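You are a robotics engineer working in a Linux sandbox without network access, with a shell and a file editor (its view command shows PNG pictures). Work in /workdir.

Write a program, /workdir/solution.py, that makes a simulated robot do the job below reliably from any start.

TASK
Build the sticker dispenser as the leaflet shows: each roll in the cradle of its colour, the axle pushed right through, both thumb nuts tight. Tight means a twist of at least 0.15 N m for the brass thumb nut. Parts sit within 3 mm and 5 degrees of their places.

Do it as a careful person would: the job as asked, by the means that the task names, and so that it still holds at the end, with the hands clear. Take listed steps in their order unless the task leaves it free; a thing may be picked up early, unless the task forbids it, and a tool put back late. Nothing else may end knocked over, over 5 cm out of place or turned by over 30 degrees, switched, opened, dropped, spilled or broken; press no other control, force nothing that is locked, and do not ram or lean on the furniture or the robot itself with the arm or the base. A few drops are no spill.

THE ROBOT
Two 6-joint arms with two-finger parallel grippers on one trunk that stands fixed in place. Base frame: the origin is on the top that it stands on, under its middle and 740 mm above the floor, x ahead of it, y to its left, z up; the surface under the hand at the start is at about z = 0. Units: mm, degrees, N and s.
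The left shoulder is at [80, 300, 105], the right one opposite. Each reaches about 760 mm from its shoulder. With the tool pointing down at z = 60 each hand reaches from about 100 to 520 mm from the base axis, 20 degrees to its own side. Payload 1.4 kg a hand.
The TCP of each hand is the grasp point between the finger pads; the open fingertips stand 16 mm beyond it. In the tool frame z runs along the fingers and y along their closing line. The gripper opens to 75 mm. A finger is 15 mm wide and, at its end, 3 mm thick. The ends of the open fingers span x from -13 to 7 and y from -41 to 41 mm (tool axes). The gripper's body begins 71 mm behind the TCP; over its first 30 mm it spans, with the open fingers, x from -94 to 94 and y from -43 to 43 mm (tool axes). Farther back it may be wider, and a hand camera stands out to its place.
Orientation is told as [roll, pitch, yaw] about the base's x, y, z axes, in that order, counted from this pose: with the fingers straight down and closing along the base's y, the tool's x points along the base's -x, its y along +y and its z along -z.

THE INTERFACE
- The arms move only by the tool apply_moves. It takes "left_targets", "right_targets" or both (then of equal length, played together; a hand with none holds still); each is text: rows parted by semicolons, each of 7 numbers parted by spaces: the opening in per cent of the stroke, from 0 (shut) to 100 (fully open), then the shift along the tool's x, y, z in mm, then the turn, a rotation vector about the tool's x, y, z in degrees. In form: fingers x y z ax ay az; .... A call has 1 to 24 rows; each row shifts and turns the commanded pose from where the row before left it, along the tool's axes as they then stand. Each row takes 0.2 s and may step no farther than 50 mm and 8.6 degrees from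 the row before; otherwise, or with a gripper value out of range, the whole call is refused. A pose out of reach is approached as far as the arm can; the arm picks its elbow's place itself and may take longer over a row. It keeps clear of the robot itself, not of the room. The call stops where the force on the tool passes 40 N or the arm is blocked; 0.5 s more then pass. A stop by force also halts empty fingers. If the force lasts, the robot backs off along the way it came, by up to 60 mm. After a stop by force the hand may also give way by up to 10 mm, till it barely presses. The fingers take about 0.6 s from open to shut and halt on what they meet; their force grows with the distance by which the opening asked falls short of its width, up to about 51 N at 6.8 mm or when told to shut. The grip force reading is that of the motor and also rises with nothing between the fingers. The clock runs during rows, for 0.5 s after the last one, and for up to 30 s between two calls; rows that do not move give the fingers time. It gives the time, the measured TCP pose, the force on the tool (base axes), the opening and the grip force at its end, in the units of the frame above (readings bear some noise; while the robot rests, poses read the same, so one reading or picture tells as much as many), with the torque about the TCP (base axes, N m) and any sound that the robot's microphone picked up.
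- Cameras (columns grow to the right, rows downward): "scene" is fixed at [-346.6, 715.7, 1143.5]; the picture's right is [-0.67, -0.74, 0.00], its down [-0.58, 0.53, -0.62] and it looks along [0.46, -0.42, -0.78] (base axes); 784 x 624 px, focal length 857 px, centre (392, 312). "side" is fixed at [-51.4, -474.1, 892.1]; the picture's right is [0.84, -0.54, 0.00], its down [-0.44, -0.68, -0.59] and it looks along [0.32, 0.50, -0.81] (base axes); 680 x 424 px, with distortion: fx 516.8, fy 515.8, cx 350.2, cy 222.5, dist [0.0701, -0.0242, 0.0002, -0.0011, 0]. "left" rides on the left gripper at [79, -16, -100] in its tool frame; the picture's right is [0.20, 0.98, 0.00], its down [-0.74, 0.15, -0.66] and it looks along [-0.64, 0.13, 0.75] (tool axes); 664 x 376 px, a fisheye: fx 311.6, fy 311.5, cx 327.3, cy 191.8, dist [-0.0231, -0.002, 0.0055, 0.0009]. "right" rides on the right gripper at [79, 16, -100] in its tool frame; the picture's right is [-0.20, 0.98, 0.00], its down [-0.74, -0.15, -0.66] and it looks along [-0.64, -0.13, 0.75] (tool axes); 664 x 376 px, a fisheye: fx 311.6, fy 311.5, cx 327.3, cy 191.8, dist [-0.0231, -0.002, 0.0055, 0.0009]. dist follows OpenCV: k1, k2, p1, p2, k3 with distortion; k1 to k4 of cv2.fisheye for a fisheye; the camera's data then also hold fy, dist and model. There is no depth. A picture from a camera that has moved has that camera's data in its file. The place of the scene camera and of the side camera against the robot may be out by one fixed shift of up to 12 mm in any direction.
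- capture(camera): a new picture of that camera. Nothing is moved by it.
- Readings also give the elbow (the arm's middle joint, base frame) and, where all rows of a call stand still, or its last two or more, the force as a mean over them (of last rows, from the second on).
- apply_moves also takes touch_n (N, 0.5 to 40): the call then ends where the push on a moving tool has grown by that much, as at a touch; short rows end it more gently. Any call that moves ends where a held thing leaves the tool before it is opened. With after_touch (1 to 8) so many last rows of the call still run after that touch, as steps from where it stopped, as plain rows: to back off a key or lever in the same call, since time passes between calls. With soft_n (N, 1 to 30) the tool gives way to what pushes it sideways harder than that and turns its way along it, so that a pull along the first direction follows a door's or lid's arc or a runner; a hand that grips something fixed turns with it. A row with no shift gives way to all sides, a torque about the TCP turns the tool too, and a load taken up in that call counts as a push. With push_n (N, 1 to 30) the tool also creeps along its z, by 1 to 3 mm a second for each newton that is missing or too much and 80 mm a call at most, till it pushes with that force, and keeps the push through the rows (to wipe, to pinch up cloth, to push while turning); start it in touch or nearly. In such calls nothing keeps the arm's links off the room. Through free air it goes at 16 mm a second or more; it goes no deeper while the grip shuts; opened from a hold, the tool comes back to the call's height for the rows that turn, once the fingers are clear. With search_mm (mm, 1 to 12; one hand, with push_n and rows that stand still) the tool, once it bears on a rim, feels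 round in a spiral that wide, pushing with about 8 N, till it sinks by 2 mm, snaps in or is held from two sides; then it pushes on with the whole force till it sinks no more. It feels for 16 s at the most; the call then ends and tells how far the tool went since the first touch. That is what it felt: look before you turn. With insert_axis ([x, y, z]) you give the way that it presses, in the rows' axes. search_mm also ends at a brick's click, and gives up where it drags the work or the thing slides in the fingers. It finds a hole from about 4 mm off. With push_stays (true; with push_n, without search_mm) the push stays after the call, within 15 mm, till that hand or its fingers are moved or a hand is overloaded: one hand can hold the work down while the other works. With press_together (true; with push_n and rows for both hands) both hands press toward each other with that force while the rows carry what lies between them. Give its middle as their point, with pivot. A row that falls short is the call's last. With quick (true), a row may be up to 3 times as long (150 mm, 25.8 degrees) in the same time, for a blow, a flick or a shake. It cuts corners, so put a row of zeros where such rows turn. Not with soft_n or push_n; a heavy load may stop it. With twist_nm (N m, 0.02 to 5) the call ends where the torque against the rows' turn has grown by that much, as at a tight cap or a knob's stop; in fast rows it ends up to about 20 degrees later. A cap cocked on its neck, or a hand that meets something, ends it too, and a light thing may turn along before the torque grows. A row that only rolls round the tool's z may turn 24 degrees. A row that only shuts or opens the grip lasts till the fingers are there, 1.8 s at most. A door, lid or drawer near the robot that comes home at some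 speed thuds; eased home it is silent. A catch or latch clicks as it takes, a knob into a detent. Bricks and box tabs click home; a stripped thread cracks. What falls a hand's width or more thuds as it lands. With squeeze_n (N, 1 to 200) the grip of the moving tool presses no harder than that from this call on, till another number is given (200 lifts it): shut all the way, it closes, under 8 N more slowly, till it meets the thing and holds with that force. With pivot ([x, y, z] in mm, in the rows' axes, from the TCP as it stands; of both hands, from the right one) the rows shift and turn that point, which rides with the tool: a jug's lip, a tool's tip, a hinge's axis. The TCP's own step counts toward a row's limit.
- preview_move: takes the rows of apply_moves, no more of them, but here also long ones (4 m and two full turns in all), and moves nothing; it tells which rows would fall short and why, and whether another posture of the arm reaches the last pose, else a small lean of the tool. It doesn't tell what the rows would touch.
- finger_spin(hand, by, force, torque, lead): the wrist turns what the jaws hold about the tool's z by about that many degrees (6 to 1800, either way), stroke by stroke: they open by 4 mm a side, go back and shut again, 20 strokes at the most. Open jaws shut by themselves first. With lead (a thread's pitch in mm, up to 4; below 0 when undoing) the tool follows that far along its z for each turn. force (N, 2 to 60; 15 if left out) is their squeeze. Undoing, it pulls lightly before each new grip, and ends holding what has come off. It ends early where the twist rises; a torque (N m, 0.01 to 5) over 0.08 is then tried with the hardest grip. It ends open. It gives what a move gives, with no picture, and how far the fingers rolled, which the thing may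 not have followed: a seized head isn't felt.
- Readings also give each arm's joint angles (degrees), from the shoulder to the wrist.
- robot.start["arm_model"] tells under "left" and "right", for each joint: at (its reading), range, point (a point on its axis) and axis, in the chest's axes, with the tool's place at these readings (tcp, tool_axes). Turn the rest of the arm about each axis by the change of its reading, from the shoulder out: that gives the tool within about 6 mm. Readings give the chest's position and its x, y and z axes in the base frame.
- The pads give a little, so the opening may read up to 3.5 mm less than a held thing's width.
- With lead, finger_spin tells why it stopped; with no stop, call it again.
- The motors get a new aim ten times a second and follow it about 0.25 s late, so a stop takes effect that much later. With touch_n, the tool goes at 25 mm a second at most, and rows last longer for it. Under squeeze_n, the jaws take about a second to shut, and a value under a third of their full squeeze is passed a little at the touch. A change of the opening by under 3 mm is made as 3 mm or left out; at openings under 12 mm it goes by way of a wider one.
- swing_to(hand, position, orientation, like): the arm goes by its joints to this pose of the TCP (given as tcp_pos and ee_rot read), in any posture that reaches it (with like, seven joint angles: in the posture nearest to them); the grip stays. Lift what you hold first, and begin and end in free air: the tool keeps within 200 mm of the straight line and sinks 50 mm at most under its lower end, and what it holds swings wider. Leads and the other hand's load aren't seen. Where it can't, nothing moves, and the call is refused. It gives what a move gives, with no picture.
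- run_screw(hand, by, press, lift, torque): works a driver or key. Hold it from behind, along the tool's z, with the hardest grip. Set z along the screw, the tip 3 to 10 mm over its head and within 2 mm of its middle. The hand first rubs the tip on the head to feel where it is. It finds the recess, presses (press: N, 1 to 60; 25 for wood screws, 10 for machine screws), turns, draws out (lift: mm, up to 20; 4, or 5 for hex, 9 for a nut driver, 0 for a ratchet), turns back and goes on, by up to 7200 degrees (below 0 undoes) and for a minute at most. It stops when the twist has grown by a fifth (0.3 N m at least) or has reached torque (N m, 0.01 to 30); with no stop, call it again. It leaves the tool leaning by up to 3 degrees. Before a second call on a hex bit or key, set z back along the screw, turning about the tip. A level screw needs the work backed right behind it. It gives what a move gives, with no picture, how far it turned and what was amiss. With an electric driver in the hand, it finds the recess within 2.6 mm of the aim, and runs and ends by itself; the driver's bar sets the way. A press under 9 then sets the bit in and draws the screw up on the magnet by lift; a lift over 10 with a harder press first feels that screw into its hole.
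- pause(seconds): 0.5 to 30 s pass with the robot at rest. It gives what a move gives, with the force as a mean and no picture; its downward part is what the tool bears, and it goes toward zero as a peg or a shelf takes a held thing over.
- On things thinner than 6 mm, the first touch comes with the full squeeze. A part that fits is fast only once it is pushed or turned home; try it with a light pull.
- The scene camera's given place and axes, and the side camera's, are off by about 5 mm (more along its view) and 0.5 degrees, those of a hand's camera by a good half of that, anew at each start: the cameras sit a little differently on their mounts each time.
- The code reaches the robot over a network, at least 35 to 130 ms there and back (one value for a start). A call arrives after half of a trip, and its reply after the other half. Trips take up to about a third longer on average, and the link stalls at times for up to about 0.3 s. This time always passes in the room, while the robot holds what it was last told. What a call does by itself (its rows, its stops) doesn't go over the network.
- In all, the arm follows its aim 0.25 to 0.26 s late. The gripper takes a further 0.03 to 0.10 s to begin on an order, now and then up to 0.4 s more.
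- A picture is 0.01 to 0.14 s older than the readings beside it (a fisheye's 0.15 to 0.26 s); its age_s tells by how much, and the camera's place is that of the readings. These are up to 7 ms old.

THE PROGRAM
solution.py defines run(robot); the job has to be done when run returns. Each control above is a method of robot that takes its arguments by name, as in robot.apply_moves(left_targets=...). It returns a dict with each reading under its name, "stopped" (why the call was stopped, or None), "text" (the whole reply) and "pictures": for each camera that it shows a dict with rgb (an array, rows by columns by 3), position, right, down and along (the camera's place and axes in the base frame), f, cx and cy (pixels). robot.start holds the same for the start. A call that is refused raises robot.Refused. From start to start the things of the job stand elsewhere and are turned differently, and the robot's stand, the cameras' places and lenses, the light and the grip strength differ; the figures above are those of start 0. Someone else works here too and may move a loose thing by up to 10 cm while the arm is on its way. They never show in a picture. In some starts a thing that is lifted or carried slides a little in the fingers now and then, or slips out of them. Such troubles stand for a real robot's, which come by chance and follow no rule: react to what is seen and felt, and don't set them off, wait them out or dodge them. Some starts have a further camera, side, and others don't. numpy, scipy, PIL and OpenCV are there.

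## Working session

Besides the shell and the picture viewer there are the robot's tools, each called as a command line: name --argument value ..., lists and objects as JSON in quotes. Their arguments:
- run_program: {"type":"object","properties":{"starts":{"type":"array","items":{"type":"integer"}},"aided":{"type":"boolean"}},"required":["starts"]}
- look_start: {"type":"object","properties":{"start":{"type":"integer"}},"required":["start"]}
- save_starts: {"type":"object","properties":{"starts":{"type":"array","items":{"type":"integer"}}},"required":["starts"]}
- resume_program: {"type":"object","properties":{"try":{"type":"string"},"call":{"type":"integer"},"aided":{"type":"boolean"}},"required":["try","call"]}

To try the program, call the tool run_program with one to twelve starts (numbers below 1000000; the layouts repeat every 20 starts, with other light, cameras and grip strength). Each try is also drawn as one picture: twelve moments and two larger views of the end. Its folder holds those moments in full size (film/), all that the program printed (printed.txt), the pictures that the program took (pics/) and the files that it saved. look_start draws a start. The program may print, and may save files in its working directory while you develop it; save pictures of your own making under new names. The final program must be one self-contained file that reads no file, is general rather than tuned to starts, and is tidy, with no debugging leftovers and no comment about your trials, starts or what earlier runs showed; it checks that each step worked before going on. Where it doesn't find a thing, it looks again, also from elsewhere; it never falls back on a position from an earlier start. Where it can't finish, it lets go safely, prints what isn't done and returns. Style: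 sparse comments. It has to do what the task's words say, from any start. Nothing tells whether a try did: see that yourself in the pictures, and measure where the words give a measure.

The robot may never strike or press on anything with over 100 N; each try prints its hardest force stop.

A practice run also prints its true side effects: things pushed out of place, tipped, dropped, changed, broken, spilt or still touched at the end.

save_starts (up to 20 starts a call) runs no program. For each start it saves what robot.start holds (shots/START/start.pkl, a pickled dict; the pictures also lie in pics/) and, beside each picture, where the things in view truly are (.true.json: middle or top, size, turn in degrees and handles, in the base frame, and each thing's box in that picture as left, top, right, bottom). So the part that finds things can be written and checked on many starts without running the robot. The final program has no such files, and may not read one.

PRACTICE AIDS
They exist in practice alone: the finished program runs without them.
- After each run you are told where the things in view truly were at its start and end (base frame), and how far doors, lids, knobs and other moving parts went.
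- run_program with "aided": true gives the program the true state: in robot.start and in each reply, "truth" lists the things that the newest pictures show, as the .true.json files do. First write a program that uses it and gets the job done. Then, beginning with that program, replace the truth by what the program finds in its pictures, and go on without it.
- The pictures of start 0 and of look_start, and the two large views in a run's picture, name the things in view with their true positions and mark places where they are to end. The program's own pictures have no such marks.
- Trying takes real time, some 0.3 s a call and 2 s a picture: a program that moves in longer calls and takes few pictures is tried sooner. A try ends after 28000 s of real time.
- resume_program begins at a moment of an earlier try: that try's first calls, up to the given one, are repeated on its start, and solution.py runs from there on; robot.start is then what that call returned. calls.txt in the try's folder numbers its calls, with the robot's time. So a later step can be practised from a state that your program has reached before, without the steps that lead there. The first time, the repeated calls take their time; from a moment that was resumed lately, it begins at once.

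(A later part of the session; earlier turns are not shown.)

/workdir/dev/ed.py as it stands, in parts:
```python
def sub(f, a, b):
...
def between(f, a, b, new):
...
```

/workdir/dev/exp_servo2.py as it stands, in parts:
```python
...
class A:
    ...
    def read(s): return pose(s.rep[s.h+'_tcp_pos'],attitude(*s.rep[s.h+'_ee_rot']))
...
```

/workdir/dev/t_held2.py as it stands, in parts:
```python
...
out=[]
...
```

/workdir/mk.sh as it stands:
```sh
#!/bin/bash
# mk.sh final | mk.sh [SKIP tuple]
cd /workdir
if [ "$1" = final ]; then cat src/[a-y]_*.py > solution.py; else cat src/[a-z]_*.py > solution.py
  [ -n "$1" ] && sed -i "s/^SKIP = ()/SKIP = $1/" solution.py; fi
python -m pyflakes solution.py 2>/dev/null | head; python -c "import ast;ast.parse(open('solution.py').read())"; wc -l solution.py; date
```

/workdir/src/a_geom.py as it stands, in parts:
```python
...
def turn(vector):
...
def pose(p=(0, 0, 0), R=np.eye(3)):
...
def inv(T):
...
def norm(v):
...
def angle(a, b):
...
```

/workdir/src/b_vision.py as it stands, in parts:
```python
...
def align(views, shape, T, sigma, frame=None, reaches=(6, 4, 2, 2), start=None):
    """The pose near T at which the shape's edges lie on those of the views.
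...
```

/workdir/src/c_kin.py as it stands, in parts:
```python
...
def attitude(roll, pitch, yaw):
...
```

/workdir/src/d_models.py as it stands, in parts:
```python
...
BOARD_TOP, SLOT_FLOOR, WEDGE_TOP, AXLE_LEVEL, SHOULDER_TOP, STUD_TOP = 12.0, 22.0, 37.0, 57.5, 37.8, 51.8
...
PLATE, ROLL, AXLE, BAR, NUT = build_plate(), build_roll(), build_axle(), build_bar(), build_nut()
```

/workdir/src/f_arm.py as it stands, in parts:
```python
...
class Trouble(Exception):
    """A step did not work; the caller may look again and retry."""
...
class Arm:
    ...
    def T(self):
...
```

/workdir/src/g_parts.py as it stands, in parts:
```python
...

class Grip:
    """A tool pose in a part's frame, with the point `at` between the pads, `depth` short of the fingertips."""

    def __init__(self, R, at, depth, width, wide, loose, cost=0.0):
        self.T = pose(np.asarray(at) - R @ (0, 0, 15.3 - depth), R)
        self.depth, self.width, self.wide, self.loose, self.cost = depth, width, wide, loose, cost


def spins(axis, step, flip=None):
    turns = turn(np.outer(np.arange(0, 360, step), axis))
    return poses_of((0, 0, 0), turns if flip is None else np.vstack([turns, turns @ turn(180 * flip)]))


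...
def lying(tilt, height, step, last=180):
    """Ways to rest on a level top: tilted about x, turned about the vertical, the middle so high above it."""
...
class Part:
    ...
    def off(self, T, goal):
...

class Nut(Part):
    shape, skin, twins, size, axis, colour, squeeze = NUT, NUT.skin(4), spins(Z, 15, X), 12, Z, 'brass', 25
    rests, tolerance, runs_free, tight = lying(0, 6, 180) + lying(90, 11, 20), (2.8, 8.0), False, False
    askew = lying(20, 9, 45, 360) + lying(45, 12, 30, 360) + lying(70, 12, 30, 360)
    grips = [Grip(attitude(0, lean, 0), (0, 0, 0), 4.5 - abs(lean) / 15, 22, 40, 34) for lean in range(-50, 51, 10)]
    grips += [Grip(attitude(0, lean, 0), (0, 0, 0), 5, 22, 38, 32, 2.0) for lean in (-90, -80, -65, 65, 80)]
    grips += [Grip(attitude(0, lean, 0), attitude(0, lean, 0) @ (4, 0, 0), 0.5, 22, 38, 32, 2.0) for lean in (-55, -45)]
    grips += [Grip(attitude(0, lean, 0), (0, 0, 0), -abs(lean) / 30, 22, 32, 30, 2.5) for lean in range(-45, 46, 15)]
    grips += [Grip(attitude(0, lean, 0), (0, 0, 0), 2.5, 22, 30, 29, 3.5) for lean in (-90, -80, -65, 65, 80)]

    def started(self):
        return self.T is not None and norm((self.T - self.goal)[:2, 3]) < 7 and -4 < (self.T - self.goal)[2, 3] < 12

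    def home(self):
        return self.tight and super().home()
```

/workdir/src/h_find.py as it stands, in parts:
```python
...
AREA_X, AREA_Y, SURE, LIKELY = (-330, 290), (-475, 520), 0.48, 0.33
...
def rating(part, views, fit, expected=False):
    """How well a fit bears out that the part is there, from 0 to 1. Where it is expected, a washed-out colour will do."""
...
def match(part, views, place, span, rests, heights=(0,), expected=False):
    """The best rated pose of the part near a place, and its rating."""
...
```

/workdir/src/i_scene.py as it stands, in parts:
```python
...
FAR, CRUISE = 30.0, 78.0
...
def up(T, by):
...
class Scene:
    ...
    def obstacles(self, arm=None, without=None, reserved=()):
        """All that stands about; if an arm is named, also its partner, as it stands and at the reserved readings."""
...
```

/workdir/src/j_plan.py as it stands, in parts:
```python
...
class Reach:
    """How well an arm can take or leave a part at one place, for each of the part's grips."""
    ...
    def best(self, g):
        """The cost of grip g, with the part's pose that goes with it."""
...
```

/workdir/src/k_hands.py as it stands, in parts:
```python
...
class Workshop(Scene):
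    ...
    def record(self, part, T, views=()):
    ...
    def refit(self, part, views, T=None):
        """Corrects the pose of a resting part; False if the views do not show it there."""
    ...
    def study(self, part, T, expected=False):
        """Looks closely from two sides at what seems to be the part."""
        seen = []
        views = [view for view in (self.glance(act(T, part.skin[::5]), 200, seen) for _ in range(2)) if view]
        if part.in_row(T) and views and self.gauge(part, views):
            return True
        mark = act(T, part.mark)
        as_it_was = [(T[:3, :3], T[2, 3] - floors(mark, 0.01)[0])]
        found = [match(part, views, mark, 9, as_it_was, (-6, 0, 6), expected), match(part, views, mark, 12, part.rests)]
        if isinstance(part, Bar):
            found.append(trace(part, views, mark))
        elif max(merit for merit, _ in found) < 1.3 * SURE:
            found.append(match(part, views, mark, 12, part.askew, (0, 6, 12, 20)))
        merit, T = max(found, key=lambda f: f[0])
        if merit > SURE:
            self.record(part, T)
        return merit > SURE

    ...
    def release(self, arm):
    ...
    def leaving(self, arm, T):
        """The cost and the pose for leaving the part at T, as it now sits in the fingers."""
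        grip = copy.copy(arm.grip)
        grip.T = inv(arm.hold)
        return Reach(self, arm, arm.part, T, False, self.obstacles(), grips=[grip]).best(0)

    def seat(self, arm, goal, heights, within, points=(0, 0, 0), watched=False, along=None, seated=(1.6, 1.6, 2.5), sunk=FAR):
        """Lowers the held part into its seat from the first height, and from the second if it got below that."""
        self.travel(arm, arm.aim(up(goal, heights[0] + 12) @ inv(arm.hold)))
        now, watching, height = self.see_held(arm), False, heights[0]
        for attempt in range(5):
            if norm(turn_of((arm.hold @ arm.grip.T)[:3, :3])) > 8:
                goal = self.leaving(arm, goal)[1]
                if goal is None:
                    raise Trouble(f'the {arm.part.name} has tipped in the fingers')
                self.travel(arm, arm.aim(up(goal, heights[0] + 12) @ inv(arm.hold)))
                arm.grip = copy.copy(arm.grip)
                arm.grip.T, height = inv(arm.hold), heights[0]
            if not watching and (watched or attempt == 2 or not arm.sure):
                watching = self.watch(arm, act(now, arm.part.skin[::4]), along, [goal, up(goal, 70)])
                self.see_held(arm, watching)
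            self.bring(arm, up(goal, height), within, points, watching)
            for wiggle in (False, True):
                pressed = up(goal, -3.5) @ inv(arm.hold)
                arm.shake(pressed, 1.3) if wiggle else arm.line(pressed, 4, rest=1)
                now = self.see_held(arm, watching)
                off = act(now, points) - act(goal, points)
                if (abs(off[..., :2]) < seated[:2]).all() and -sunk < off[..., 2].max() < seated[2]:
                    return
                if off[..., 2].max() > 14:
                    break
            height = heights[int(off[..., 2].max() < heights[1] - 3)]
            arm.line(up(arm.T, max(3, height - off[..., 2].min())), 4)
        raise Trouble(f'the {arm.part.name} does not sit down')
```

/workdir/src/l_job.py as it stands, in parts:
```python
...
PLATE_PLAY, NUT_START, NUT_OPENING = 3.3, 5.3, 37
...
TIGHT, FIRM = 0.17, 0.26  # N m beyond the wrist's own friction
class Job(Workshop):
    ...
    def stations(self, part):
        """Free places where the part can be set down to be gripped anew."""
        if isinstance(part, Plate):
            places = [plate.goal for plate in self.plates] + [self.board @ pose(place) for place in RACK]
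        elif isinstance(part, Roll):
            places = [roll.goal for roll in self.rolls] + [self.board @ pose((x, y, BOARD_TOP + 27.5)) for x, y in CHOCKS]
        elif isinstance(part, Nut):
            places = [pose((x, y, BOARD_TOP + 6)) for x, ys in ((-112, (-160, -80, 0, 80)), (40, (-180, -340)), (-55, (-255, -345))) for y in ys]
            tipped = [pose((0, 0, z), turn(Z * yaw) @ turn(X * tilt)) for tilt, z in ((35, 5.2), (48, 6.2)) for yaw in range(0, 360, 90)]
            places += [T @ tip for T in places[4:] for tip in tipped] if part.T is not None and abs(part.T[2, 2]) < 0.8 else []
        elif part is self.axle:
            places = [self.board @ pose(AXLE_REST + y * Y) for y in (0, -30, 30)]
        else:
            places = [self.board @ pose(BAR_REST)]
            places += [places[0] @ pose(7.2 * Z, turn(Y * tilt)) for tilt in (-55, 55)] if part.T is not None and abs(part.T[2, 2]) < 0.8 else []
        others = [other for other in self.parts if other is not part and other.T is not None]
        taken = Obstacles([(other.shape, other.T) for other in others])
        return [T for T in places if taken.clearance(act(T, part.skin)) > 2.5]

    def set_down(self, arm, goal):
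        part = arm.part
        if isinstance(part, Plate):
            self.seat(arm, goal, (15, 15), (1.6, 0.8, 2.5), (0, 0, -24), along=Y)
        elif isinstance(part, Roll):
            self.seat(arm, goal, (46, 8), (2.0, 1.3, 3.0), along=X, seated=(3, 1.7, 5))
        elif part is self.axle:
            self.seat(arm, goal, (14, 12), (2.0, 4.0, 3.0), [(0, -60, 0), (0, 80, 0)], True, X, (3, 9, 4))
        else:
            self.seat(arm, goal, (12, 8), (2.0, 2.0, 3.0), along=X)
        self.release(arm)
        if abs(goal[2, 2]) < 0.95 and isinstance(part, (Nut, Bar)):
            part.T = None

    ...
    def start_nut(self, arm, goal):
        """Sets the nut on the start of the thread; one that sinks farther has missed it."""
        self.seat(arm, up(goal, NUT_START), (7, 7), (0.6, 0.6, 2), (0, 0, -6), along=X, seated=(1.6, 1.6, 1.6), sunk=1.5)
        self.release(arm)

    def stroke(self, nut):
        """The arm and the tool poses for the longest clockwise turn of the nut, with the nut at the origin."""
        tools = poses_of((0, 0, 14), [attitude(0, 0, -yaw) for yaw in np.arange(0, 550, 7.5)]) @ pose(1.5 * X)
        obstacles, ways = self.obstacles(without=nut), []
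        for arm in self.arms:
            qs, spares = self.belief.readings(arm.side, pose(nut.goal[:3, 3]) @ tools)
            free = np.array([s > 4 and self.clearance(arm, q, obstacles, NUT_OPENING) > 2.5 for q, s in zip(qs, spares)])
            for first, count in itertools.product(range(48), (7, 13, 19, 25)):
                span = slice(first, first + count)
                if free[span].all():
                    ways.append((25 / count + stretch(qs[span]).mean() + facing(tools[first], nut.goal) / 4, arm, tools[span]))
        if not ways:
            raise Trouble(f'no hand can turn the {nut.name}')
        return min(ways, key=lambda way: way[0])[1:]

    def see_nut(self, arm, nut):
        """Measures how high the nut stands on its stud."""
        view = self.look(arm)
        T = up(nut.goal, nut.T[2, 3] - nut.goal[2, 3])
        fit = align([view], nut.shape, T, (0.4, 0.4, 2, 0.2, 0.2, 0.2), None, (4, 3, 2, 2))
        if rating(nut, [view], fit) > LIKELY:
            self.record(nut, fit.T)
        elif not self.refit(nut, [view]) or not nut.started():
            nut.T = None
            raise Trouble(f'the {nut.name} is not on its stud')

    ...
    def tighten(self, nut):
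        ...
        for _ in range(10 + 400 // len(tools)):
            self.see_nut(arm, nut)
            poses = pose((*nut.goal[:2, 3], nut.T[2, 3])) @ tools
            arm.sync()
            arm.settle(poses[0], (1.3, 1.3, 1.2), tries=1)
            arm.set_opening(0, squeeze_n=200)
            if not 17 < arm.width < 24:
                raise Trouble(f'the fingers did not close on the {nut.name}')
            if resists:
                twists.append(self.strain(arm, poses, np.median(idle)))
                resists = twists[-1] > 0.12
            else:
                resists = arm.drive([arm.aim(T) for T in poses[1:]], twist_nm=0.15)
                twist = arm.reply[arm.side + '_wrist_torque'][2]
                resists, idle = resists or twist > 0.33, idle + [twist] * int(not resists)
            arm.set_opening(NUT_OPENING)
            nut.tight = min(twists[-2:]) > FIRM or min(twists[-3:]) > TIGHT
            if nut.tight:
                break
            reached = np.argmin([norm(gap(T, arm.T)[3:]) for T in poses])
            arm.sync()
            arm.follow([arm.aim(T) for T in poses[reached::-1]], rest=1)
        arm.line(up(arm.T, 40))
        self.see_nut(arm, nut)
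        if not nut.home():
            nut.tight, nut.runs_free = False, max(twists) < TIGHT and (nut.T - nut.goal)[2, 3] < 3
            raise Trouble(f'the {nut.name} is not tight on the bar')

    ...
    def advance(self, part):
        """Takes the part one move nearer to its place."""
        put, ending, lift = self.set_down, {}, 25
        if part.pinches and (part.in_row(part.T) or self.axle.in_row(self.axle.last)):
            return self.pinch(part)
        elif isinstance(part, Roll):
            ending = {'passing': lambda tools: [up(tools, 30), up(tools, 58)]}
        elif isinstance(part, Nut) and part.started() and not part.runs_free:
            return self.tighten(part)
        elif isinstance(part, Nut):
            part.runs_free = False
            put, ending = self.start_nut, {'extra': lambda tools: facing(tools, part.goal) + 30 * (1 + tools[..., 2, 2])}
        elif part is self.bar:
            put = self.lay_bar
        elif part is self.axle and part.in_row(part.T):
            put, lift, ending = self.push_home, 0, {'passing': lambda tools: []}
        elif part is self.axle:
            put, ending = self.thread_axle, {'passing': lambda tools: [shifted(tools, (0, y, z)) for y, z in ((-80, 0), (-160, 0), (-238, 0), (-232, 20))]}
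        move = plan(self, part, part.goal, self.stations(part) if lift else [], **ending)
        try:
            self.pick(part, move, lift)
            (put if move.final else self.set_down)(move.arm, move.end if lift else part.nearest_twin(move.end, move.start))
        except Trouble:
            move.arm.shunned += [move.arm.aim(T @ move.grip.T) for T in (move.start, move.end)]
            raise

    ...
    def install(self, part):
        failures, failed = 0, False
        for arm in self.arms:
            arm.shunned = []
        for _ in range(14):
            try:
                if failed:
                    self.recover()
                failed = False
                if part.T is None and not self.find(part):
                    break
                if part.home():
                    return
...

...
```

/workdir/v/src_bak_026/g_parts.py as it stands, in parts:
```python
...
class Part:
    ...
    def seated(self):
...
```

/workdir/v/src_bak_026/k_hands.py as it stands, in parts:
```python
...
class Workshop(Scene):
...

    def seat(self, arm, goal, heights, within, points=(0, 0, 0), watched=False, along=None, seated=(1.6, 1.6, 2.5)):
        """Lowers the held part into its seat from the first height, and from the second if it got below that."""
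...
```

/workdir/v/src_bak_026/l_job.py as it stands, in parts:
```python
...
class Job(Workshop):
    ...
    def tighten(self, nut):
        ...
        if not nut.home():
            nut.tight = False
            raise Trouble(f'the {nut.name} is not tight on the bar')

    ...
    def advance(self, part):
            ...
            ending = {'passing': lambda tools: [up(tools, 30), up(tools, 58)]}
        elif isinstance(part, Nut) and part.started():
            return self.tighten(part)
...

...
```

```bash
cd /workdir; cat > dev/nuthist.py <<'EOF'
import re,glob,sys
for f in sorted(glob.glob('/workdir/runs/*/printed.txt')):
    run=f.split('/')[-2]
    if int(run[:3])<int(sys.argv[1]): continue
    L=open(f).read().split('\n'); out={}
    last=None
    for l in L:
        m=re.match(r'PLAN (thumb nut \d) (\w+) cost (\S+) (final|via).* z \[(.*?)\] \[(.*?)\]',l)
        if m:
            z1=[float(x) for x in m[5].split()];z2=[float(x) for x in m[6].split()]
            out.setdefault(m[1],[]).append(f"P{m[4][0]}({z1[2]:.1f},{z2[2]:.1f})"); last=m[1]
        m=re.match(r'  refit (thumb nut \d) ok \S+ \S+ \[(.*?)\] off (\S+) mm (\S+) deg',l)
        if m:
            p=[float(x) for x in m[2].split()]
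            o=out.setdefault(m[1],[])
            if float(m[3])<12: o.append(f"on{p[2]-49.4:+.1f}/{float(m[4]):.0f}")
            else: o.append(f"r{float(m[4]):.0f}")
        if l.startswith('Trying again: the thumb'): out.setdefault(l[18:29],[]).append('!'+l[30:42])
        if l.startswith('STRAIN') and last: out[last].append('S'+l.split('most ')[1][:4])
    for k,v in out.items():
        plain=len([x for x in v if x.startswith('P')])==1 and not any(x.startswith('!') for x in v) and not any(x[0]=='r' and int(x[1:])>10 for x in v)
        if not plain: print(run,k[-1],' '.join(v)[:330])
EOF
python dev/nuthist.py 10
```

```text
013_start1 1 Pv(-1.0,-1.0) r0 r0 Pf(-1.0,-1.0) r0 on+5.6/0 on+5.6/0 on+5.6/0 on+5.6/0 on+5.7/0
013_start18 1 Pv(-1.0,-1.0) r0 r1 Pf(-1.0,-1.0) r0 on+5.4/0 on+5.5/0 on+5.5/0 on+5.5/0 on+5.6/0
013_start2 1 Pv(-1.0,-1.0) r0 r1 Pf(-1.0,-1.0) r1 on+5.6/0 on+5.5/0 on+5.3/0 on+5.4/0 on+5.4/0
014_start1 1 Pv(-1.0,-1.0) r1 r0 Pf(-1.0,-1.0) r0 on+4.8/0 on+5.0/0 on+5.1/0 on+5.0/0 on+4.8/0 on+4.5/1 on+4.3/1 on+4.0/1 on+3.6/1 on+3.2/1 on+2.6/1 on+2.2/1 on+1.9/1 on+1.6/2 on+1.4/2 on+1.0/1 on+0.7/1 on+0.6/2 on+0.8/2 on+0.7/2 on+0.7/2 on+0.8/2 on+0.9/2 on+0.8/2 on+0.7/2 on+0.8/2 on+0.8/2 on+0.7/2 on+0.6/2 on+0.4/1 on+0.3/1 on+0.3/1 on+0.
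014_start15 1 Pf(-1.0,-1.0) r1 Pf(-1.0,-1.0) r1 on+5.2/0 on+5.6/0 on+6.3/0 on+6.4/1 on+6.2/1 on+5.8/1 on+5.5/2 on+5.2/2 on+4.9/2 on+4.5/2 on+4.2/2 on+3.9/2 on+3.5/3 on+3.3/3 on+3.0/3 Pf(-1.0,-1.0) on+3.0/3 on+1.3/0 on+1.2/0 on+1.2/1 on+1.0/1 on+0.9/1 on+0.7/2 on+0.8/2 on+0.8/2 on+0.7/2 on+0.6/2 on+0.5/2 on+0.4/2 on+0.5/2 on+0.4/2 on+0.4/2 on+
015_start15 1 Pf(-1.0,-1.0) r0 Pf(-1.0,-1.0) r0 on+4.9/0
016_start22 1 Pv(-1.0,-1.0) r0 r0 Pf(-1.0,-1.0) r1 on+5.3/0
016_start26 1 Pf(-1.0,-1.0) r0 !is not tight
016_start26 2 Pf(-1.0,-1.0) r2 on+5.8/0 on-0.7/0 !is not tight on+0.2/1 !is not on it on+3.8/3 on+2.4/0 on+2.7/1 on+3.0/1 on+3.4/2 on+3.2/2 !is not on it on+0.6/7
018_start21 1 Pv(-1.0,-1.0) r1 r0 Pf(-1.0,-1.0) r0 on+5.2/0
019_start40 1 Pv(-0.8,-0.9) !is not where
019_start41 1 Pv(-1.0,-1.0) r1 r0 Pf(-1.0,-1.0) r0 on+5.7/0 S0.32 S0.35
019_start42 1 Pv(-1.0,-1.0) r0 r0 Pf(-1.0,-1.0) r0 on+5.5/0 S0.31 S0.31
019_start42 2 Pf(-1.0,-1.0) r0 on+5.9/0 !is not on it Pf(-1.0,-1.0) on+5.6/1 !slipped out. S0.31 S0.41
019_start45 1 Pv(-0.9,-0.9) r2 r0 Pf(-1.0,-1.0) r0 on+5.7/0 S0.30 S0.33
019_start52 1 Pv(-1.0,-1.0) r1 r0 Pf(-1.0,-1.0) r0 on+4.9/1 S0.32 S0.30
019_start52 2 Pf(-1.0,-1.0) r0 Pf(-0.7,-1.0) on+4.8/57 on+4.2/0 S0.32 S0.27
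019_start55 1 Pf(-1.0,-1.0) !is not where Pv(-0.8,-0.9) r3 r0 Pf(-1.0,-1.0) r0 on+5.7/0 S0.28 S0.28
022_start57 1 Pv(-1.0,-1.0) r0 r0 Pf(-1.0,-1.0) r0 on+6.0/0 S0.32 S0.34
022_start57 2 Pf(-1.0,-1.0) r0 on+6.1/1 !is not on it Pf(-1.0,-1.0) on+5.2/2 r1 !does not com Pf(-1.0,-1.0) on+6.9/1 r1 !does not com Pf(-1.0,-1.0) r1 r2 !does not com Pf(-1.0,-1.0) r2 !has moved. Pf(-1.0,-1.0) r2 !has moved. Pf(-1.0,-1.0) r2 !has moved.
022_start59 1 Pv(-1.0,-1.0) r1 r1 Pf(-1.0,-1.0) r0 on+5.4/0 S0.26 S0.36 S0.37
022_start60 2 Pv(-0.8,-0.9) r86 Pv(-0.9,-0.8) !is not where
026_start61 1 Pv(-1.0,-1.0) r1 r0 Pf(-1.0,-1.0) r0 on+5.1/0 S0.25 S0.35 S0.39
026_start67 1 Pv(-1.0,-1.0) r0 r0 Pf(-1.0,-1.0) r0 on+5.2/0 S0.33 S0.29
026_start69 1 Pv(-1.0,-1.0) r0 r0 Pf(-1.0,-1.0) r0 on+5.6/0 S0.22 S0.29 S0.39
026_start70 1 Pv(-1.0,-1.0) r0 r0 Pf(-1.0,-1.0) r0 on+5.3/0 S0.27 S0.34
026_start71 1 Pv(-1.0,-1.0) r0 r0 Pf(-1.0,-1.0) r0 on+5.4/0 S0.34 S0.38
026_start71 2 Pf(-1.0,-1.0) r1 !slipped out. Pf(-1.0,-1.0) r0 on+5.4/0 S0.31 S0.32
026_start73 2 Pf(-1.0,-1.0) !is not where Pf(-1.0,-1.0) r0 on+6.0/0 S0.31 S0.37
026_start74 1 Pv(-1.0,-1.0) r0 r0 Pf(-1.0,-1.0) !is not where Pf(-1.0,-1.0) r0 on+6.0/0 S0.38 S0.32 on+0.9/0
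026_start74 2 Pf(-1.0,-1.0) r0 on+7.3/1 !is not on it on+8.2/19 S0.31 S0.33 on+1.5/0
026_start80 2 Pv(-0.8,-0.8) r90 Pv(-0.9,-0.7) r90 r48 Pf(-1.0,-1.0) r0 on+2.7/0 !is not tight !is not tight !is not tight on+1.1/0 on+1.2/0 on+0.8/0 on+1.2/0 on+0.7/0 on+0.3/0 on+0.2/1 on+1.3/0 on+1.1/1 on+1.5/0 !is not tight on+1.1/0 on+1.5/1 on+0.9/0 on+0.6/0 on+0.9/0 on+0.8/1 on+1.2/0 on+0.9/0 !is not tight on+1.6/0 on+1.3/0 on+0.8/1 on+1.
027_start65 1 Pf(-1.0,-1.0) r1 on+5.4/49 !is not on it Pv(-0.9,-0.9) on+5.1/76 Pf(-1.0,-1.0) r1 !does not sit r0 Pf(-1.0,-1.0) r0 !does not sit r1 Pf(-1.0,-1.0) r0 !does not sit r0 Pf(-1.0,-1.0) r0 !does not sit r0 Pf(-1.0,-1.0) r0 !slipped out. Pf(-0.8,-1.0) r47 on+5.3/0 S0.34 S0.45
```

```bash
cd /workdir; awk '/PLAN thumb nut 2/{f=1} f' runs/026_start80/printed.txt | grep -vE "line err|kit [0-9]|travel|preview" | head -60 | cut -c1-180; cat src/f_arm.py
```

```text
PLAN thumb nut 2 right cost 11.9 via [ -55.  -255.    24.2] w 22 z [ 0.17 -0.5  -0.85] [ 0.25 -0.51 -0.82] 2.0s
  refit thumb nut 2 ok 0.70 n70 [-151.1 -350.9   10.7] off 256.0 mm 89.6 deg
    REPLY None ["right hand out of reach, approached as far as the arm can: row 3 (row 3: the arm would meet the robot's body; short by 5.0 mm and 0.0 degrees)"]
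Trying again: the right arm halted: out of reach.
    opening 30 -> 29.8 0.0
PLAN thumb nut 2 right cost 11.4 via [ -55.  -255.    24.2] w 22 z [-0.   -0.51 -0.86] [ 0.    0.67 -0.74] 1.7s
  refit thumb nut 2 ok 0.65 n65 [-151.2 -351.    10.8] off 256.1 mm 89.7 deg
    opening 0 -> 20.2 22.1
  held thumb nut 2 0.94/45 v1 sure at [   6.  -143.4   -2.8  -48.5    0.3    0. ] hold [-3.4 -0.2 16.5] chg [-1.  -0.4 -0. ]
  held thumb nut 2 0.90/43 v1 sure at [   6.3 -143.3  -14.1  -48.3    0.8   -0. ] hold [-3.3 -0.2 16.2] chg [ 0.1 -0.2 -0. ]
    shake [-0.7 -2.2 -0.8 -0.3  0.6 -0.4] -> [-2.  -0.5 -1.6 -0.2  0.6 -0.1]
    shake [-2.  -0.5 -1.6 -0.2  0.6 -0.1] -> [-0.   1.   0.8 -0.  -0.1  0. ]
  held thumb nut 2 0.95/45 v1 sure at [   7.1 -140.5  -12.5  -48.     0.    -0. ] hold [-3.2 -0.3 16.1] chg [ 0.1 -0.1 -0. ]
  held thumb nut 2 0.76/37 v1 sure at [   5.7 -140.4  -25.2  -48.     0.3    0. ] hold [-3.1 -0.3 16. ] chg [ 0.1 -0.1 -0. ]
    opening 29 -> 29.1 0.0
  refit thumb nut 2 ok 0.42 n54 [ -55.  -251.7   24.7] off 140.0 mm 48.3 deg
  LOOSEN ('right', 0.016)
  LOOSEN ('right', 0.064)
  LOOSEN ('right', 0.256)
  BASE SLID (array([-1.08,  0.59,  0.  ,  0.  ,  0.  , -0.21]),)
  study thumb nut 2 False 
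  detect thumb nut 2 0.87 [202] [ -57.1 -261.7   17.9] y [ 0.  1. -0.] z [-0.01  0.    1.  ] 0s
  study thumb nut 2 True [ -57.45 -261.91   17.98]
PLAN thumb nut 2 right cost 0.4 final w 22 z [ 0. -0. -1.] [ 0.  0. -1.] 0.2s
  refit thumb nut 2 ok 0.66 n62 [ -57.4 -261.8   18.1] off 151.1 mm 0.1 deg
    opening 0 -> 21.1 22.8
  held thumb nut 2 0.78/40 v1 sure at [-2.5  0.9 25.7 -0.1  0.3 -0. ] hold [-2.3  0.1  9.8] chg [-0.8 -0.5  0.2]
    shake [-1.4 -0.1  0.7 -0.2  0.3  0.1] -> [-1.   0.4 -0.7 -0.1  0.3  0.2]
    shake [-1.   0.4 -0.7 -0.1  0.3  0.2] -> [-0.2 -0.5 -0.3 -0.2  0.   0. ]
    shake [-0.2 -0.5 -0.3 -0.2  0.   0. ] -> [ 0.1  0.2  0.3  0.3 -0.1  0. ]
  held thumb nut 2 0.79/40 v1 sure at [-0.8  0.5 12.4  0.1 -0.1  0. ] hold [-2.4  0.1  9.9] chg [-0.1  0.2  0.1]
    shake [-0.8  0.5  0.1  0.1 -0.1  0.2] -> [ 0.3 -0.1  0.6  0.1  0.1 -0.1]
  held thumb nut 2 0.78/40 v1 sure at [ 0.1  0.  13.1  0.   0.  -0. ] hold [-2.5  0.2 10.1] chg [-0.1  0.1  0. ]
  held thumb nut 2 0.83/42 v1 sure at [-0.2 -0.3  3.   0.2 -0.1  0. ] hold [-2.5  0.1 10.1] chg [-0.  0. -0.]
    opening 34 -> 34.1 0.1
  refit thumb nut 2 ok 0.61 n59 [ -62.  -115.5   52.1] off 3.0 mm 0.2 deg
    opening 0 -> 20.7 51.2
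WIND left False z 49.8 0.1
    opening 37 -> 36.7 0.1
    shake [-1.3  0.3 -1.5  0.3 -0.  -0.4] -> [-0.4  0.7 -0.4  0.2  0.2  0. ]
    opening 0 -> 20.7 51.6
WIND left False z 49.0 -0.01
    opening 37 -> 36.7 0.1
    shake [-0.3  0.2 -1.8  0.5 -0.1 -0.2] -> [-0.8  1.1 -1.7  0.3  0.   0.2]
    opening 0 -> 20.9 51.0
WIND left False z 48.1 0.06
    opening 37 -> 36.9 0.2
    shake [-1.1  1.2 -1.7  0.4 -0.1 -0.4] -> [ 0.9  0.4 -0.5  0.1  0.1  0.2]
    opening 0 -> 20.8 50.9
WIND left False z 49.2 0.1
    opening 37 -> 36.8 0.0
    shake [-1.1  1.  -1.4  0.4 -0.1 -0.1] -> [ 0.4  0.3 -1.3  0.1  0.1  0.1]
    opening 0 -> 20.8 50.6
WIND left False z 48.6 0.05
    opening 37 -> 36.8 0.1
    shake [-0.8  0.1 -1.6  0.3 -0.1 -0.3] -> [ 0.2  1.  -1.2  0.2  0.1  0.2]
    opening 0 -> 20.7 51.1
WIND left False z 48.7 0.12
    opening 37 -> 36.7 0.0
    opening 0 -> 20.8 50.8


# ---------------------------------------------------------------- one arm

class Trouble(Exception):
    """A step did not work; the caller may look again and retry."""


class Dropped(Trouble):
    pass


class Arm:
    STROKE = 75.5
    SHAKE = np.array([1, 1, -1, 1, -1, 1])

    def __init__(self, robot, side, belief):
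        self.robot, self.side, self.belief = robot, side, belief
        s = 1 if side == 'left' else -1
        axes = np.array([(0.2029 * s, 0.9792, 0), (-0.7385, 0.153 * s, -0.6566), (-0.643, 0.1333 * s, 0.7542)]).T
        self.mount = pose((78.6, -16.3 * s, -100), Rotation.from_matrix(axes).as_matrix())
        self.fingers = [(build_finger(way, way != s), way) for way in (1, -1)]
        self.finger_skins = [(np.vstack([finger.skin(3.5, 10, 16), HEEL * (1, way, 1)]), way) for finger, way in self.fingers]
        self.palm_skin = np.vstack([PALM.skin(16), CAMERA_BODY.skin(14)])
        self.droop = np.zeros(6)
        self.heading = np.zeros(6)
        self.q = None
        self.note(robot.start)
        self.lens = {**robot.start['pictures'][side], 'rgb': np.zeros_like(robot.start['pictures'][side]['rgb'])}
        self.command, self.opening = self.reading, self.width
        self.part = self.grip = self.hold = None
        self.sure, self.shunned = True, []
        self.balance = np.ones(3)

    def note(self, reply):
        self.reply = reply
        self.reading = pose(reply[self.side + '_tcp_pos'], attitude(*reply[self.side + '_ee_rot']))
        self.width = reply[self.side + '_width']
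        q = joints(self.side, self.reading)
        if self.q is not None:
            self.belief.drift(self.side, abs(q - self.q))
            self.droop *= np.exp(-abs(q - self.q).max() / 25)
        self.q = q

    @property
    def T(self):
        return self.belief.frames(self.side, self.q)[-1]

    def aim(self, T):
        return self.belief.readings(self.side, T)[0]

    def solids(self, T, width):
        return [(finger, T @ pose((0, way * width / 2, 0))) for finger, way in self.fingers] + [(PALM, T)]

    def skin(self, width, load=False):
        """Points on the hand and on what it holds, and the extra berth that each needs."""
        hand = np.vstack([skin + (0, way * width / 2, 0) for skin, way in self.finger_skins] + [self.palm_skin])
        held = act(self.hold, self.part.skin) if load and self.part else np.zeros((0, 3))
        return np.vstack([hand, held]), np.r_[np.clip(-(hand[:, 2] + 25) / 12, 0, 5), np.zeros(len(held))]

    def _send(self, poses, **options):
        """Plays the poses; True if the twist given among the options ended the move."""
        for first in range(0, len(poses), 24):
            rows = []
            for T in poses[first:first + 24]:
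                step = gap(np.eye(4), inv(self.command) @ T).round(4)
                self.command = self.command @ nudge(step)
                rows.append(self.row(step))
            try:
                self.note(self.robot.apply_moves(**{self.side + '_targets': ';'.join(rows)}, **options))
                halt = self.reply['stopped'] or ('out of reach' if 'out of reach' in self.reply['text'] else None)
            except self.robot.Refused as refusal:
                halt = str(refusal)
            short = gap(self.command, self.reading)
            if halt:
                self.command, self.heading = self.reading, np.zeros(6)
            if self.part and not self.holding():
                raise Dropped(f'the {self.part.name} slipped out')
            if halt and 'twist_nm' in options and 'torque grew' in halt:
                return True
            if halt == 'out of reach' and norm(short[:3]) < 10 and norm(short[3:]) < 5:
                self.sync()
            elif halt:
                raise Trouble(f'the {self.side} arm halted: {halt}')
        return False

    def holding(self):
        return self.width > self.part.grip_width - max(1.2, min(6, self.part.grip_width / 3))

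    def touches(self, hold):
        """Whether the pads would touch the part if it sat in the hand like this."""
        x, y, z = act(hold, self.part.skin).T
        return ((abs(y) > self.width / 2 - 2) & (abs(z - 2) < 16) & (x < 9) & (x > z - 24)).any()

    @staticmethod
    def lag(q):
        """By how much friction holds each joint behind its command."""
        return np.array([0.22, 0.51 + 0.06 * abs(Belief.loads(q)[0]), 0.54, 0.37, 0.34, 0.37])

    def drive(self, qs, **options):
        poses, last = [], self.command
        for q in qs:
            sag = np.eye(6)[1] * (0.04 * Belief.loads(q)[0] + 0.15 * bool(self.part))
            T = chain(self.side, np.clip(q - sag - self.droop, LOWEST - 1, HIGHEST + 1))[-1]
            step = gap(last, T)
            n = int(max(norm(step[:3]) / 49, norm(step[3:]) / 8.5)) + 1
            poses += [moved(last, step * (k + 1) / n) for k in range(n)]
            last = T
        return self._send(poses, **options)

    def follow(self, qs, rest=0):
        """Goes through the joint readings, leading each joint by what its friction holds back."""
        led, last = [], self.q
        for q in qs:
            self.heading = np.clip(self.heading + (q - last) / 0.35, -1, 1)
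            led.append(q + self.lag(q) * self.heading)
            last = q
        self.drive(led + led[-1:] * rest)

    def line(self, T, pace=6.0, rest=0):
        """A straight move at so many millimetres a row."""
        start = self.T
        step = gap(start, T)
        shares = eased(max(norm(step[:3]) / pace, norm(step[3:]) / 4))
        self.follow([self.aim(moved(start, step * share)) for share in shares], rest)

    def shake(self, T, size=1.0, rows=12):
        """Swings the command about T less and less, which leaves each joint in the middle of its friction."""
        q = self.aim(T)
        sizes = np.r_[np.linspace(2.3 * size, 0.4, rows - 1) * (-1.0) ** np.arange(rows - 1), 0]
        self.drive([q + s * self.SHAKE * (self.lag(q) + 0.05) for s in sizes])
        self.belief.drift(self.side, np.array([0.5, 0, 0, 0, 0, 0]))
        self.heading = np.zeros(6)
        return q - self.q

    def miss(self, T, within, points):
        """How far the tool's points are from where they are at T, in units of the tolerance."""
        return max((abs(act(T, points) - act(self.T, points)) / within).max(), norm(gap(self.T, T)[3:]) / 1.2)

    def settle(self, T, within, points=(0, 0, 0), tries=3):
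        """Brings the tool to T in free air."""
        if self.miss(T, np.maximum(within, 3), points) > 1:
            self.line(T)
        for _ in range(tries):
            if self.miss(T, within, points) > 1:
                self.droop = np.clip(self.droop - 0.5 * self.shake(T), -1.5, 1.5)

    def sync(self):
        """Relative moves let the robot's commanded pose stray from the one kept here; a swing on the spot sets it anew."""
        rot = Rotation.from_matrix(self.command[:3, :3] @ DOWN).as_euler('xyz', degrees=True)
        with contextlib.suppress(self.robot.Refused):
            self.note(self.robot.swing_to(hand=self.side, position=self.command[:3, 3].tolist(), orientation=rot.tolist(),
                                          like=self.reply[self.side + '_joint angles']))

    def row(self, step):
        return ' '.join(f'{v:.4f}' for v in (min(100, 100 * self.opening / self.STROKE), *step))

    def preview(self, qs):
        """What the robot says of a way through the joint readings."""
        poses = [self.command] + [chain(self.side, q)[-1] for q in qs[::-1][::len(qs) // 24 + 1][::-1]]
        rows = [self.row(gap(np.eye(4), inv(A) @ B)) for A, B in zip(poses, poses[1:])]
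        try:
            return self.robot.preview_move(**{self.side + '_targets': ';'.join(rows)})['text']
        except self.robot.Refused:
            return ''

    def allowed(self, q):
        """Close to its own body, only the robot can tell whether it would go there."""
        text = self.preview([q]) if own_room(self.side, q) < 8 else ''
        return 'fall short' not in text or 'another posture' in text

    def set_opening(self, width, **options):
        self.opening = min(width, self.STROKE)
        self._send([self.command] * 2, **options)


def eased(rows):
    """Shares of the way after each row, for a move that speeds up and slows down."""
    n = int(np.ceil(rows + 1.2))
    speeds = np.minimum(np.minimum(np.arange(n) + 0.8, n - np.arange(n) - 0.4), 2)
    return np.cumsum(speeds) / speeds.sum()
```

```bash
cd /workdir; cat > dev/nutseat.py <<'EOF'
import re,glob,sys
for f in sorted(glob.glob('/workdir/runs/*/printed.txt')):
    run=f.split('/')[-2]
    if int(run[:3])<19: continue
    L=open(f).read().split('\n'); held=None; out=[]
    for i,l in enumerate(L):
        m=re.match(r'  held (thumb nut \d) .* at \[(.*?)\]',l)
        if m: held=[float(x) for x in m[2].split()]
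        if l.startswith('    opening') and held and abs(held[0])<3 and abs(held[1])<3 and 'opening 0' not in l:
            nxt=[x for x in L[i:i+25] if x.startswith(('WIND','Trying'))][:1]
            out.append(f"({held[0]:+.1f},{held[1]:+.1f},{held[2]:.1f})->"+('?' if not nxt else nxt[0][:4] if nxt[0][0]=='T' else f"{float(nxt[0].split()[4])-49.4:.1f}")); held=None
    if out: print(run,*out)
EOF
python dev/nutseat.py
```

```text
019_start41 (-0.2,-0.2,5.6)->3.9 (-0.1,-0.1,6.1)->4.8
019_start42 (-0.2,-0.5,5.4)->3.9 (-0.2,+0.1,5.9)->6.5
019_start44 (+0.3,-1.1,4.4)->5.0 (+0.1,+0.4,5.1)->4.2
019_start45 (-0.0,+0.1,5.7)->5.2 (-0.3,+0.3,5.7)->3.4
019_start46 (+0.1,+0.2,5.3)->4.2 (-0.0,+0.3,5.4)->5.8
019_start52 (+0.7,+0.1,4.9)->5.2 (-0.6,+1.0,7.4)->? (-0.2,-0.2,4.0)->3.8
019_start53 (+0.2,-0.8,5.4)->2.6 (-0.1,-0.1,5.7)->4.0
019_start55 (-0.1,-0.2,5.6)->4.1 (+0.2,+0.2,5.6)->4.4
022_start57 (+0.2,-0.4,5.7)->4.8 (-0.3,+0.1,6.0)->4.6
022_start58 (+0.2,+0.2,5.4)->5.0 (-0.2,-0.1,5.9)->4.0
022_start59 (+0.1,-0.4,5.3)->3.8 (-0.4,+0.1,5.6)->4.8
022_start60 (-0.2,-0.1,5.6)->4.3
026_start61 (+0.0,-0.5,5.0)->5.5 (-0.1,+0.7,4.5)->4.9
026_start67 (-0.0,-0.4,5.2)->5.7 (-0.3,+0.4,4.8)->5.2
026_start69 (+0.3,-1.5,5.5)->7.4 (-0.2,+0.3,5.7)->4.7
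026_start70 (-0.2,-0.4,5.2)->6.9 (-0.6,+0.4,5.0)->2.5
026_start71 (+0.5,-1.4,5.5)->7.0 (-0.1,+0.2,5.5)->3.3
026_start73 (+0.4,-0.5,5.9)->4.9 (-0.1,+0.0,6.1)->4.4
026_start74 (-0.2,+0.5,6.1)->5.4 (-0.4,-0.7,7.4)->Tryi
026_start80 (+0.0,-0.6,5.3)->5.0 (-0.2,-0.3,3.0)->0.4
027_start65 (-1.2,+0.9,6.9)->6.6 (-0.2,-0.7,2.2)->? (-0.2,+0.3,2.9)->? (-0.2,-0.6,5.2)->4.8
```

```bash
cd /workdir; cp -r src v/src_bak_027; cat dev/ed.py; cat dev/resume.py; cat dev/e4.py; cat src/a_geom.py
```

```text
def sub(f, a, b):
    s=open('/workdir/src/'+f).read()
    assert s.count(a)==1, (f,a,s.count(a))
    open('/workdir/src/'+f,'w').write(s.replace(a,b))
def between(f, a, b, new):
    s=open('/workdir/src/'+f).read()
    i=s.index(a); j=s.index(b,i) if b else len(s)
    open('/workdir/src/'+f,'w').write(s[:i]+new+s[j:])
"""python dev/resume.py RUN (PIC | 'PLAN axle') [experiment file]: builds solution.py that resumes there; prints the call."""
import sys, base64, zlib, re
exec(open('/workdir/dev/lib.py').read())
run, at = sys.argv[1], sys.argv[2]
text = open(f'/workdir/runs/{run}/printed.txt').read()
if not at.isdigit():
    at = re.findall(r'\] pic (\d+) ', text[:text.index(at)])[-1]
n = int(at)
log = load(run)
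b = Belief()
first = log[min(log)]
boot = first.get('boot')
if boot:
    b.kit, b.x, b.P = boot
else:
    k = [float(v) for v in re.findall(r'^kit \[(.*)\]', text, re.M)[-1].split()]
    b.kit = pose((k[0], k[1], 0))
qs, board = {}, np.eye(4)
for m in sorted(log):
    r = log[m]
    if m > n: break
    if r['side'] in qs: b.drift(r['side'], abs(r['q'] - qs[r['side']]))
    qs[r['side']] = r['q']
    if 'board' not in r or re.search(rf'\] pic {m} .*NOT LOCATED', text): continue
    step = gap(np.eye(4), r['board'] @ inv(board)); board = r['board']
    if abs(step).max() > 0.01: b.unsettle(step)
    b.learn(r['side'], r['q'], r['tool'], np.diag([.25, .25, .3, .07, .07, .07]) ** 2)
r = log[n]
parts = {name: T for name, _, T in r['items']}
parts.update({name: T for name, _, T in r['fits']})
arms = {}
for side in ('left', 'right'):
    q = [x for m, x in sorted(log.items()) if x['side'] == side and (m <= n or boot)]
    q = ([x for x in q if x['n'] <= n] or q or [None])[-1]
    arms[side] = dict(mount=q['mount'], balance=q['balance'], lens=q['lens']) if q else first['arms'][side]
state = dict(kit=b.kit, x=b.x, P=b.P, board=board, parts=parts, arms=arms)
calls = [l.split() for l in open(f'/workdir/runs/{run}/calls.txt')]
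caps = [c for c in calls if c[3] == 'capture']
call = r.get('call') or int(caps[n - 1][0])
src = ''.join(open(f).read() for f in sorted(glob.glob('/workdir/src/[a-z]_*.py')))
def plain(v):
    if isinstance(v, dict): return '{' + ', '.join(f'{k!r}: {plain(x)}' for k, x in v.items()) + '}'
    if isinstance(v, np.ndarray): return f'np.array({v.tolist()!r})'
    return repr(v.item() if isinstance(v, np.generic) else v)
src += f'\nBOOT = {plain(state)}\nCALL0 = {call}\n' + (open(sys.argv[3]).read() if len(sys.argv) > 3 else '')
open('/workdir/solution.py', 'w').write(src)
print('try', run, 'call', call, 'pic', n, 't', r['t'], [' '.join(c) for c in calls if c[0] == str(call)])
def experiment(self):
    self.bar.last = pose((-80, 295, 55))
    self.install(self.bar)
    self.install(self.nuts[0])
import contextlib
import copy
import heapq
import itertools

import cv2
import numpy as np
from scipy.spatial import ConvexHull
from scipy.spatial.transform import Rotation

X, Y, Z = np.eye(3)


# ---------------------------------------------------------------- geometry

def turn(vector):
    return Rotation.from_rotvec(np.radians(vector)).as_matrix()


def turn_of(R):
    return np.degrees(Rotation.from_matrix(R).as_rotvec())


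def pose(p=(0, 0, 0), R=np.eye(3)):
    T = np.eye(4)
    T[:3, :3], T[:3, 3] = R, p
    return T


def inv(T):
    return pose(-T[:3, :3].T @ T[:3, 3], T[:3, :3].T)


def act(T, points):
    return np.asarray(points, float) @ T[:3, :3].T + T[:3, 3]


def shifted(T, by):
    return pose(by) @ T


def nudge(step):
    return pose(step[:3], turn(step[3:]))


def gap(A, B):
    """Shift and turn that lead from pose A to pose B, in the outer frame."""
    return np.r_[B[:3, 3] - A[:3, 3], turn_of(B[:3, :3] @ A[:3, :3].T)]


def moved(T, step):
    return pose(T[:3, 3] + step[:3], turn(step[3:]) @ T[:3, :3])


def norm(v):
    return np.linalg.norm(v, axis=-1)


def unit(v):
    return v / (norm(v)[..., None] + 1e-12)


def angle(a, b):
    return np.degrees(np.arccos(np.clip(unit(np.asarray(a)) @ unit(np.asarray(b)), -1, 1)))


def poses_of(points, rotations):
    points, rotations = np.asarray(points, float), np.asarray(rotations, float)
    T = np.tile(np.eye(4), np.broadcast_shapes(points.shape[:-1], rotations.shape[:-2]) + (1, 1))
    T[..., :3, :3], T[..., :3, 3] = rotations, points
    return T


def box(xs, ys, zs):
    return np.array(list(itertools.product(xs, ys, zs)), float)


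def prism(outline_xz, ys):
    return np.array([(x, y, z) for y in ys for x, z in outline_xz], float)


def ring(centre, axis, radius, n=32):
    a = np.arange(n) * 2 * np.pi / n
    u = unit(np.cross(axis, Z if abs(axis[2]) < 0.9 else X))
    return np.asarray(centre) + radius * (np.outer(np.cos(a), u) + np.outer(np.sin(a), np.cross(axis, u)))


def lathe(centre, axis, profile, n=32):
    return np.vstack([ring(np.asarray(centre) + h * axis, axis, r, n) for h, r in profile])
```

```bash
cd /workdir; cat > /tmp/e.py <<'EOF'
exec(open('/workdir/dev/ed.py').read())
sub('g_parts.py', '''        self.depth, self.width, self.wide, self.loose, self.cost = depth, width, wide, loose, cost
''', '''        self.depth, self.width, self.wide, self.loose, self.cost = depth, width, wide, loose, cost

    def at(self, T):
        other = copy.copy(self)
        other.T = T
        return other
''')
between('g_parts.py', 'class Nut(Part):', None, '''class Nut(Part):
    """Its two faces look alike, but the thread takes only one way up; z is the face that is thought to belong on top."""
    shape, skin, twins, size, axis, colour, squeeze = NUT, NUT.skin(4), spins(Z, 15), 12, Z, 'brass', 25
    rests, tolerance, strokes, tight = lying(0, 6, 180) + lying(90, 11, 20), (2.8, 8.0), 0, False
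    askew = lying(20, 9, 45, 360) + lying(45, 12, 30, 360) + lying(70, 12, 30, 360)
    grips = [Grip(attitude(0, lean, 0), (0, 0, 0), 4.5 - abs(lean) / 15, 22, 40, 34) for lean in range(-50, 51, 10)]
    grips += [Grip(attitude(0, lean, 0), (0, 0, 0), 5, 22, 38, 32, 2.0) for lean in (-90, -80, -65, 65, 80)]
    grips += [Grip(attitude(0, lean, 0), attitude(0, lean, 0) @ (4, 0, 0), 0.5, 22, 38, 32, 2.0) for lean in (-55, -45)]
    grips += [Grip(attitude(0, lean, 0), (0, 0, 0), -abs(lean) / 30, 22, 32, 30, 2.5) for lean in range(-45, 46, 15)]
    grips += [Grip(attitude(0, lean, 0), (0, 0, 0), 2.5, 22, 30, 29, 3.5) for lean in (-90, -80, -65, 65, 80)]
    grips += [grip.at(OVER @ grip.T) for grip in grips]

    def nearest_twin(self, T, like):
        return super().nearest_twin(T @ OVER if T[:3, 2] @ like[:3, 2] < -0.3 else T, like)

    def height(self):
        return (self.T - self.goal)[2, 3]

    def started(self):
        return self.T is not None and norm((self.T - self.goal)[:2, 3]) < 7 and -4 < self.height() < 12 and self.T[2, 2] > 0.88

    def home(self):
        return self.tight and super().home()
''')
sub('g_parts.py', '''class Grip:
''', '''OVER = pose(R=turn(180 * X))


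class Grip:
''')
sub('k_hands.py', '''        if merit > SURE:
            self.record(part, T)
        return merit > SURE''', '''        if merit > SURE:
            self.record(part, T if part.last is None else part.nearest_twin(T, part.last))
        return merit > SURE''')
sub('k_hands.py', '''        grip = copy.copy(arm.grip)
        grip.T = inv(arm.hold)
        return Reach(self, arm, arm.part, T, False, self.obstacles(), grips=[grip]).best(0)''', '''        return Reach(self, arm, arm.part, T, False, self.obstacles(), grips=[arm.grip.at(inv(arm.hold))]).best(0)''')
sub('k_hands.py', '''                arm.grip = copy.copy(arm.grip)
                arm.grip.T, height = inv(arm.hold), heights[0]''', '''                arm.grip, height = arm.grip.at(inv(arm.hold)), heights[0]''')
sub('k_hands.py', ', seated=(1.6, 1.6, 2.5), sunk=FAR):', ', seated=(1.6, 1.6, 2.5)):')
sub('k_hands.py', 'and -sunk < off[..., 2].max() < seated[2]:', 'and off[..., 2].max() < seated[2]:')
between('l_job.py', '''            places = [pose((x, y, BOARD_TOP + 6))''', '        elif part is self.axle:\n            places', '''            places = self.nut_stations(part)
''')
sub('l_job.py', '''    def set_down(self, arm, goal):''', '''    @staticmethod
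    def nut_stations(nut):
        """A nut is righted in stages: from its head on to its side, and from there to a tilt at which it falls flat."""
        spots = [(x, y) for x, ys in ((-112, (-160, -80, 0, 80)), (40, (-180, -340)), (-55, (-255, -345))) for y in ys]
        tilt = 999 if nut.T is None else angle(nut.T[:3, 2], Z)
        tilts = [to for to, least in ((35, 37), (48, 37), (90, 120), (105, 120), (180, 181)) if tilt > least]
        ways = [(spot, np.eye(3)) for spot in spots]
        ways += [(spot, turn(Z * yaw) @ turn(X * to)) for spot in spots[4:] for to in tilts for yaw in range(0, 360, 90)]
        return [pose((*spot, BOARD_TOP - (nut.skin @ R[2]).min()), R) for spot, R in ways]

    def set_down(self, arm, goal):''')
between('l_job.py', '''        """Sets the nut on the start''', '    def stroke(', '''        self.seat(arm, up(goal, NUT_START), (7, 7), (0.6, 0.6, 2), (0, 0, -6), along=X, seated=(1.6, 1.6, 1.25))
        arm.part.strokes = 0
        self.release(arm)

''')
between('l_job.py', '''        T = up(nut.goal, nut.T[2, 3] - nut.goal[2, 3])''', '    @staticmethod\n    def strain', '''        fits = [align([view], nut.shape, up(nut.goal, z), (0.4, 0.4, 2, 0.2, 0.2, 0.2), None, (4, 3, 2, 2)) for z in (nut.height(), 0)]
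        fit = max(fits, key=lambda fit: rating(nut, [view], fit))
        if rating(nut, [view], fit) > LIKELY:
            self.record(nut, fit.T)
        elif not self.refit(nut, [view]) or not nut.started():
            nut.T = None
            raise Trouble(f'the {nut.name} is not on its stud')
        if nut.height() < (NUT_START - nut.strokes) / 2 and nut.strokes < 4:
            self.record(nut, nut.T @ OVER)
            raise Trouble(f'the {nut.name} slid down its stud, so it has to be turned over')

''')
sub('l_job.py', '''            if resists:
                twists.append''', '''            nut.strokes += 1
            if resists:
                twists.append''')
sub('l_job.py', '''            nut.tight, nut.runs_free = False, max(twists) < TIGHT and (nut.T - nut.goal)[2, 3] < 3
''', '''            nut.tight = False
''')
sub('l_job.py', "part.started() and not part.runs_free:", "part.started():")
sub('l_job.py', "            part.runs_free = False\n", "")
sub('l_job.py', "for _ in range(14):", "for _ in range(18):")
EOF
python /tmp/e.py; grep -n "copy.copy" src/*.py; ./mk.sh
```

```text
src/g_parts.py:16:        other = copy.copy(self)
src/g_parts.py:43:        self.shape = copy.copy(self.shape)
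src/i_scene.py:261:        views = [copy.copy(view) for view in views]
src/j_plan.py:77:            again = copy.copy(again)
2316 solution.py
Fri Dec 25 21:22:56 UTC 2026
```

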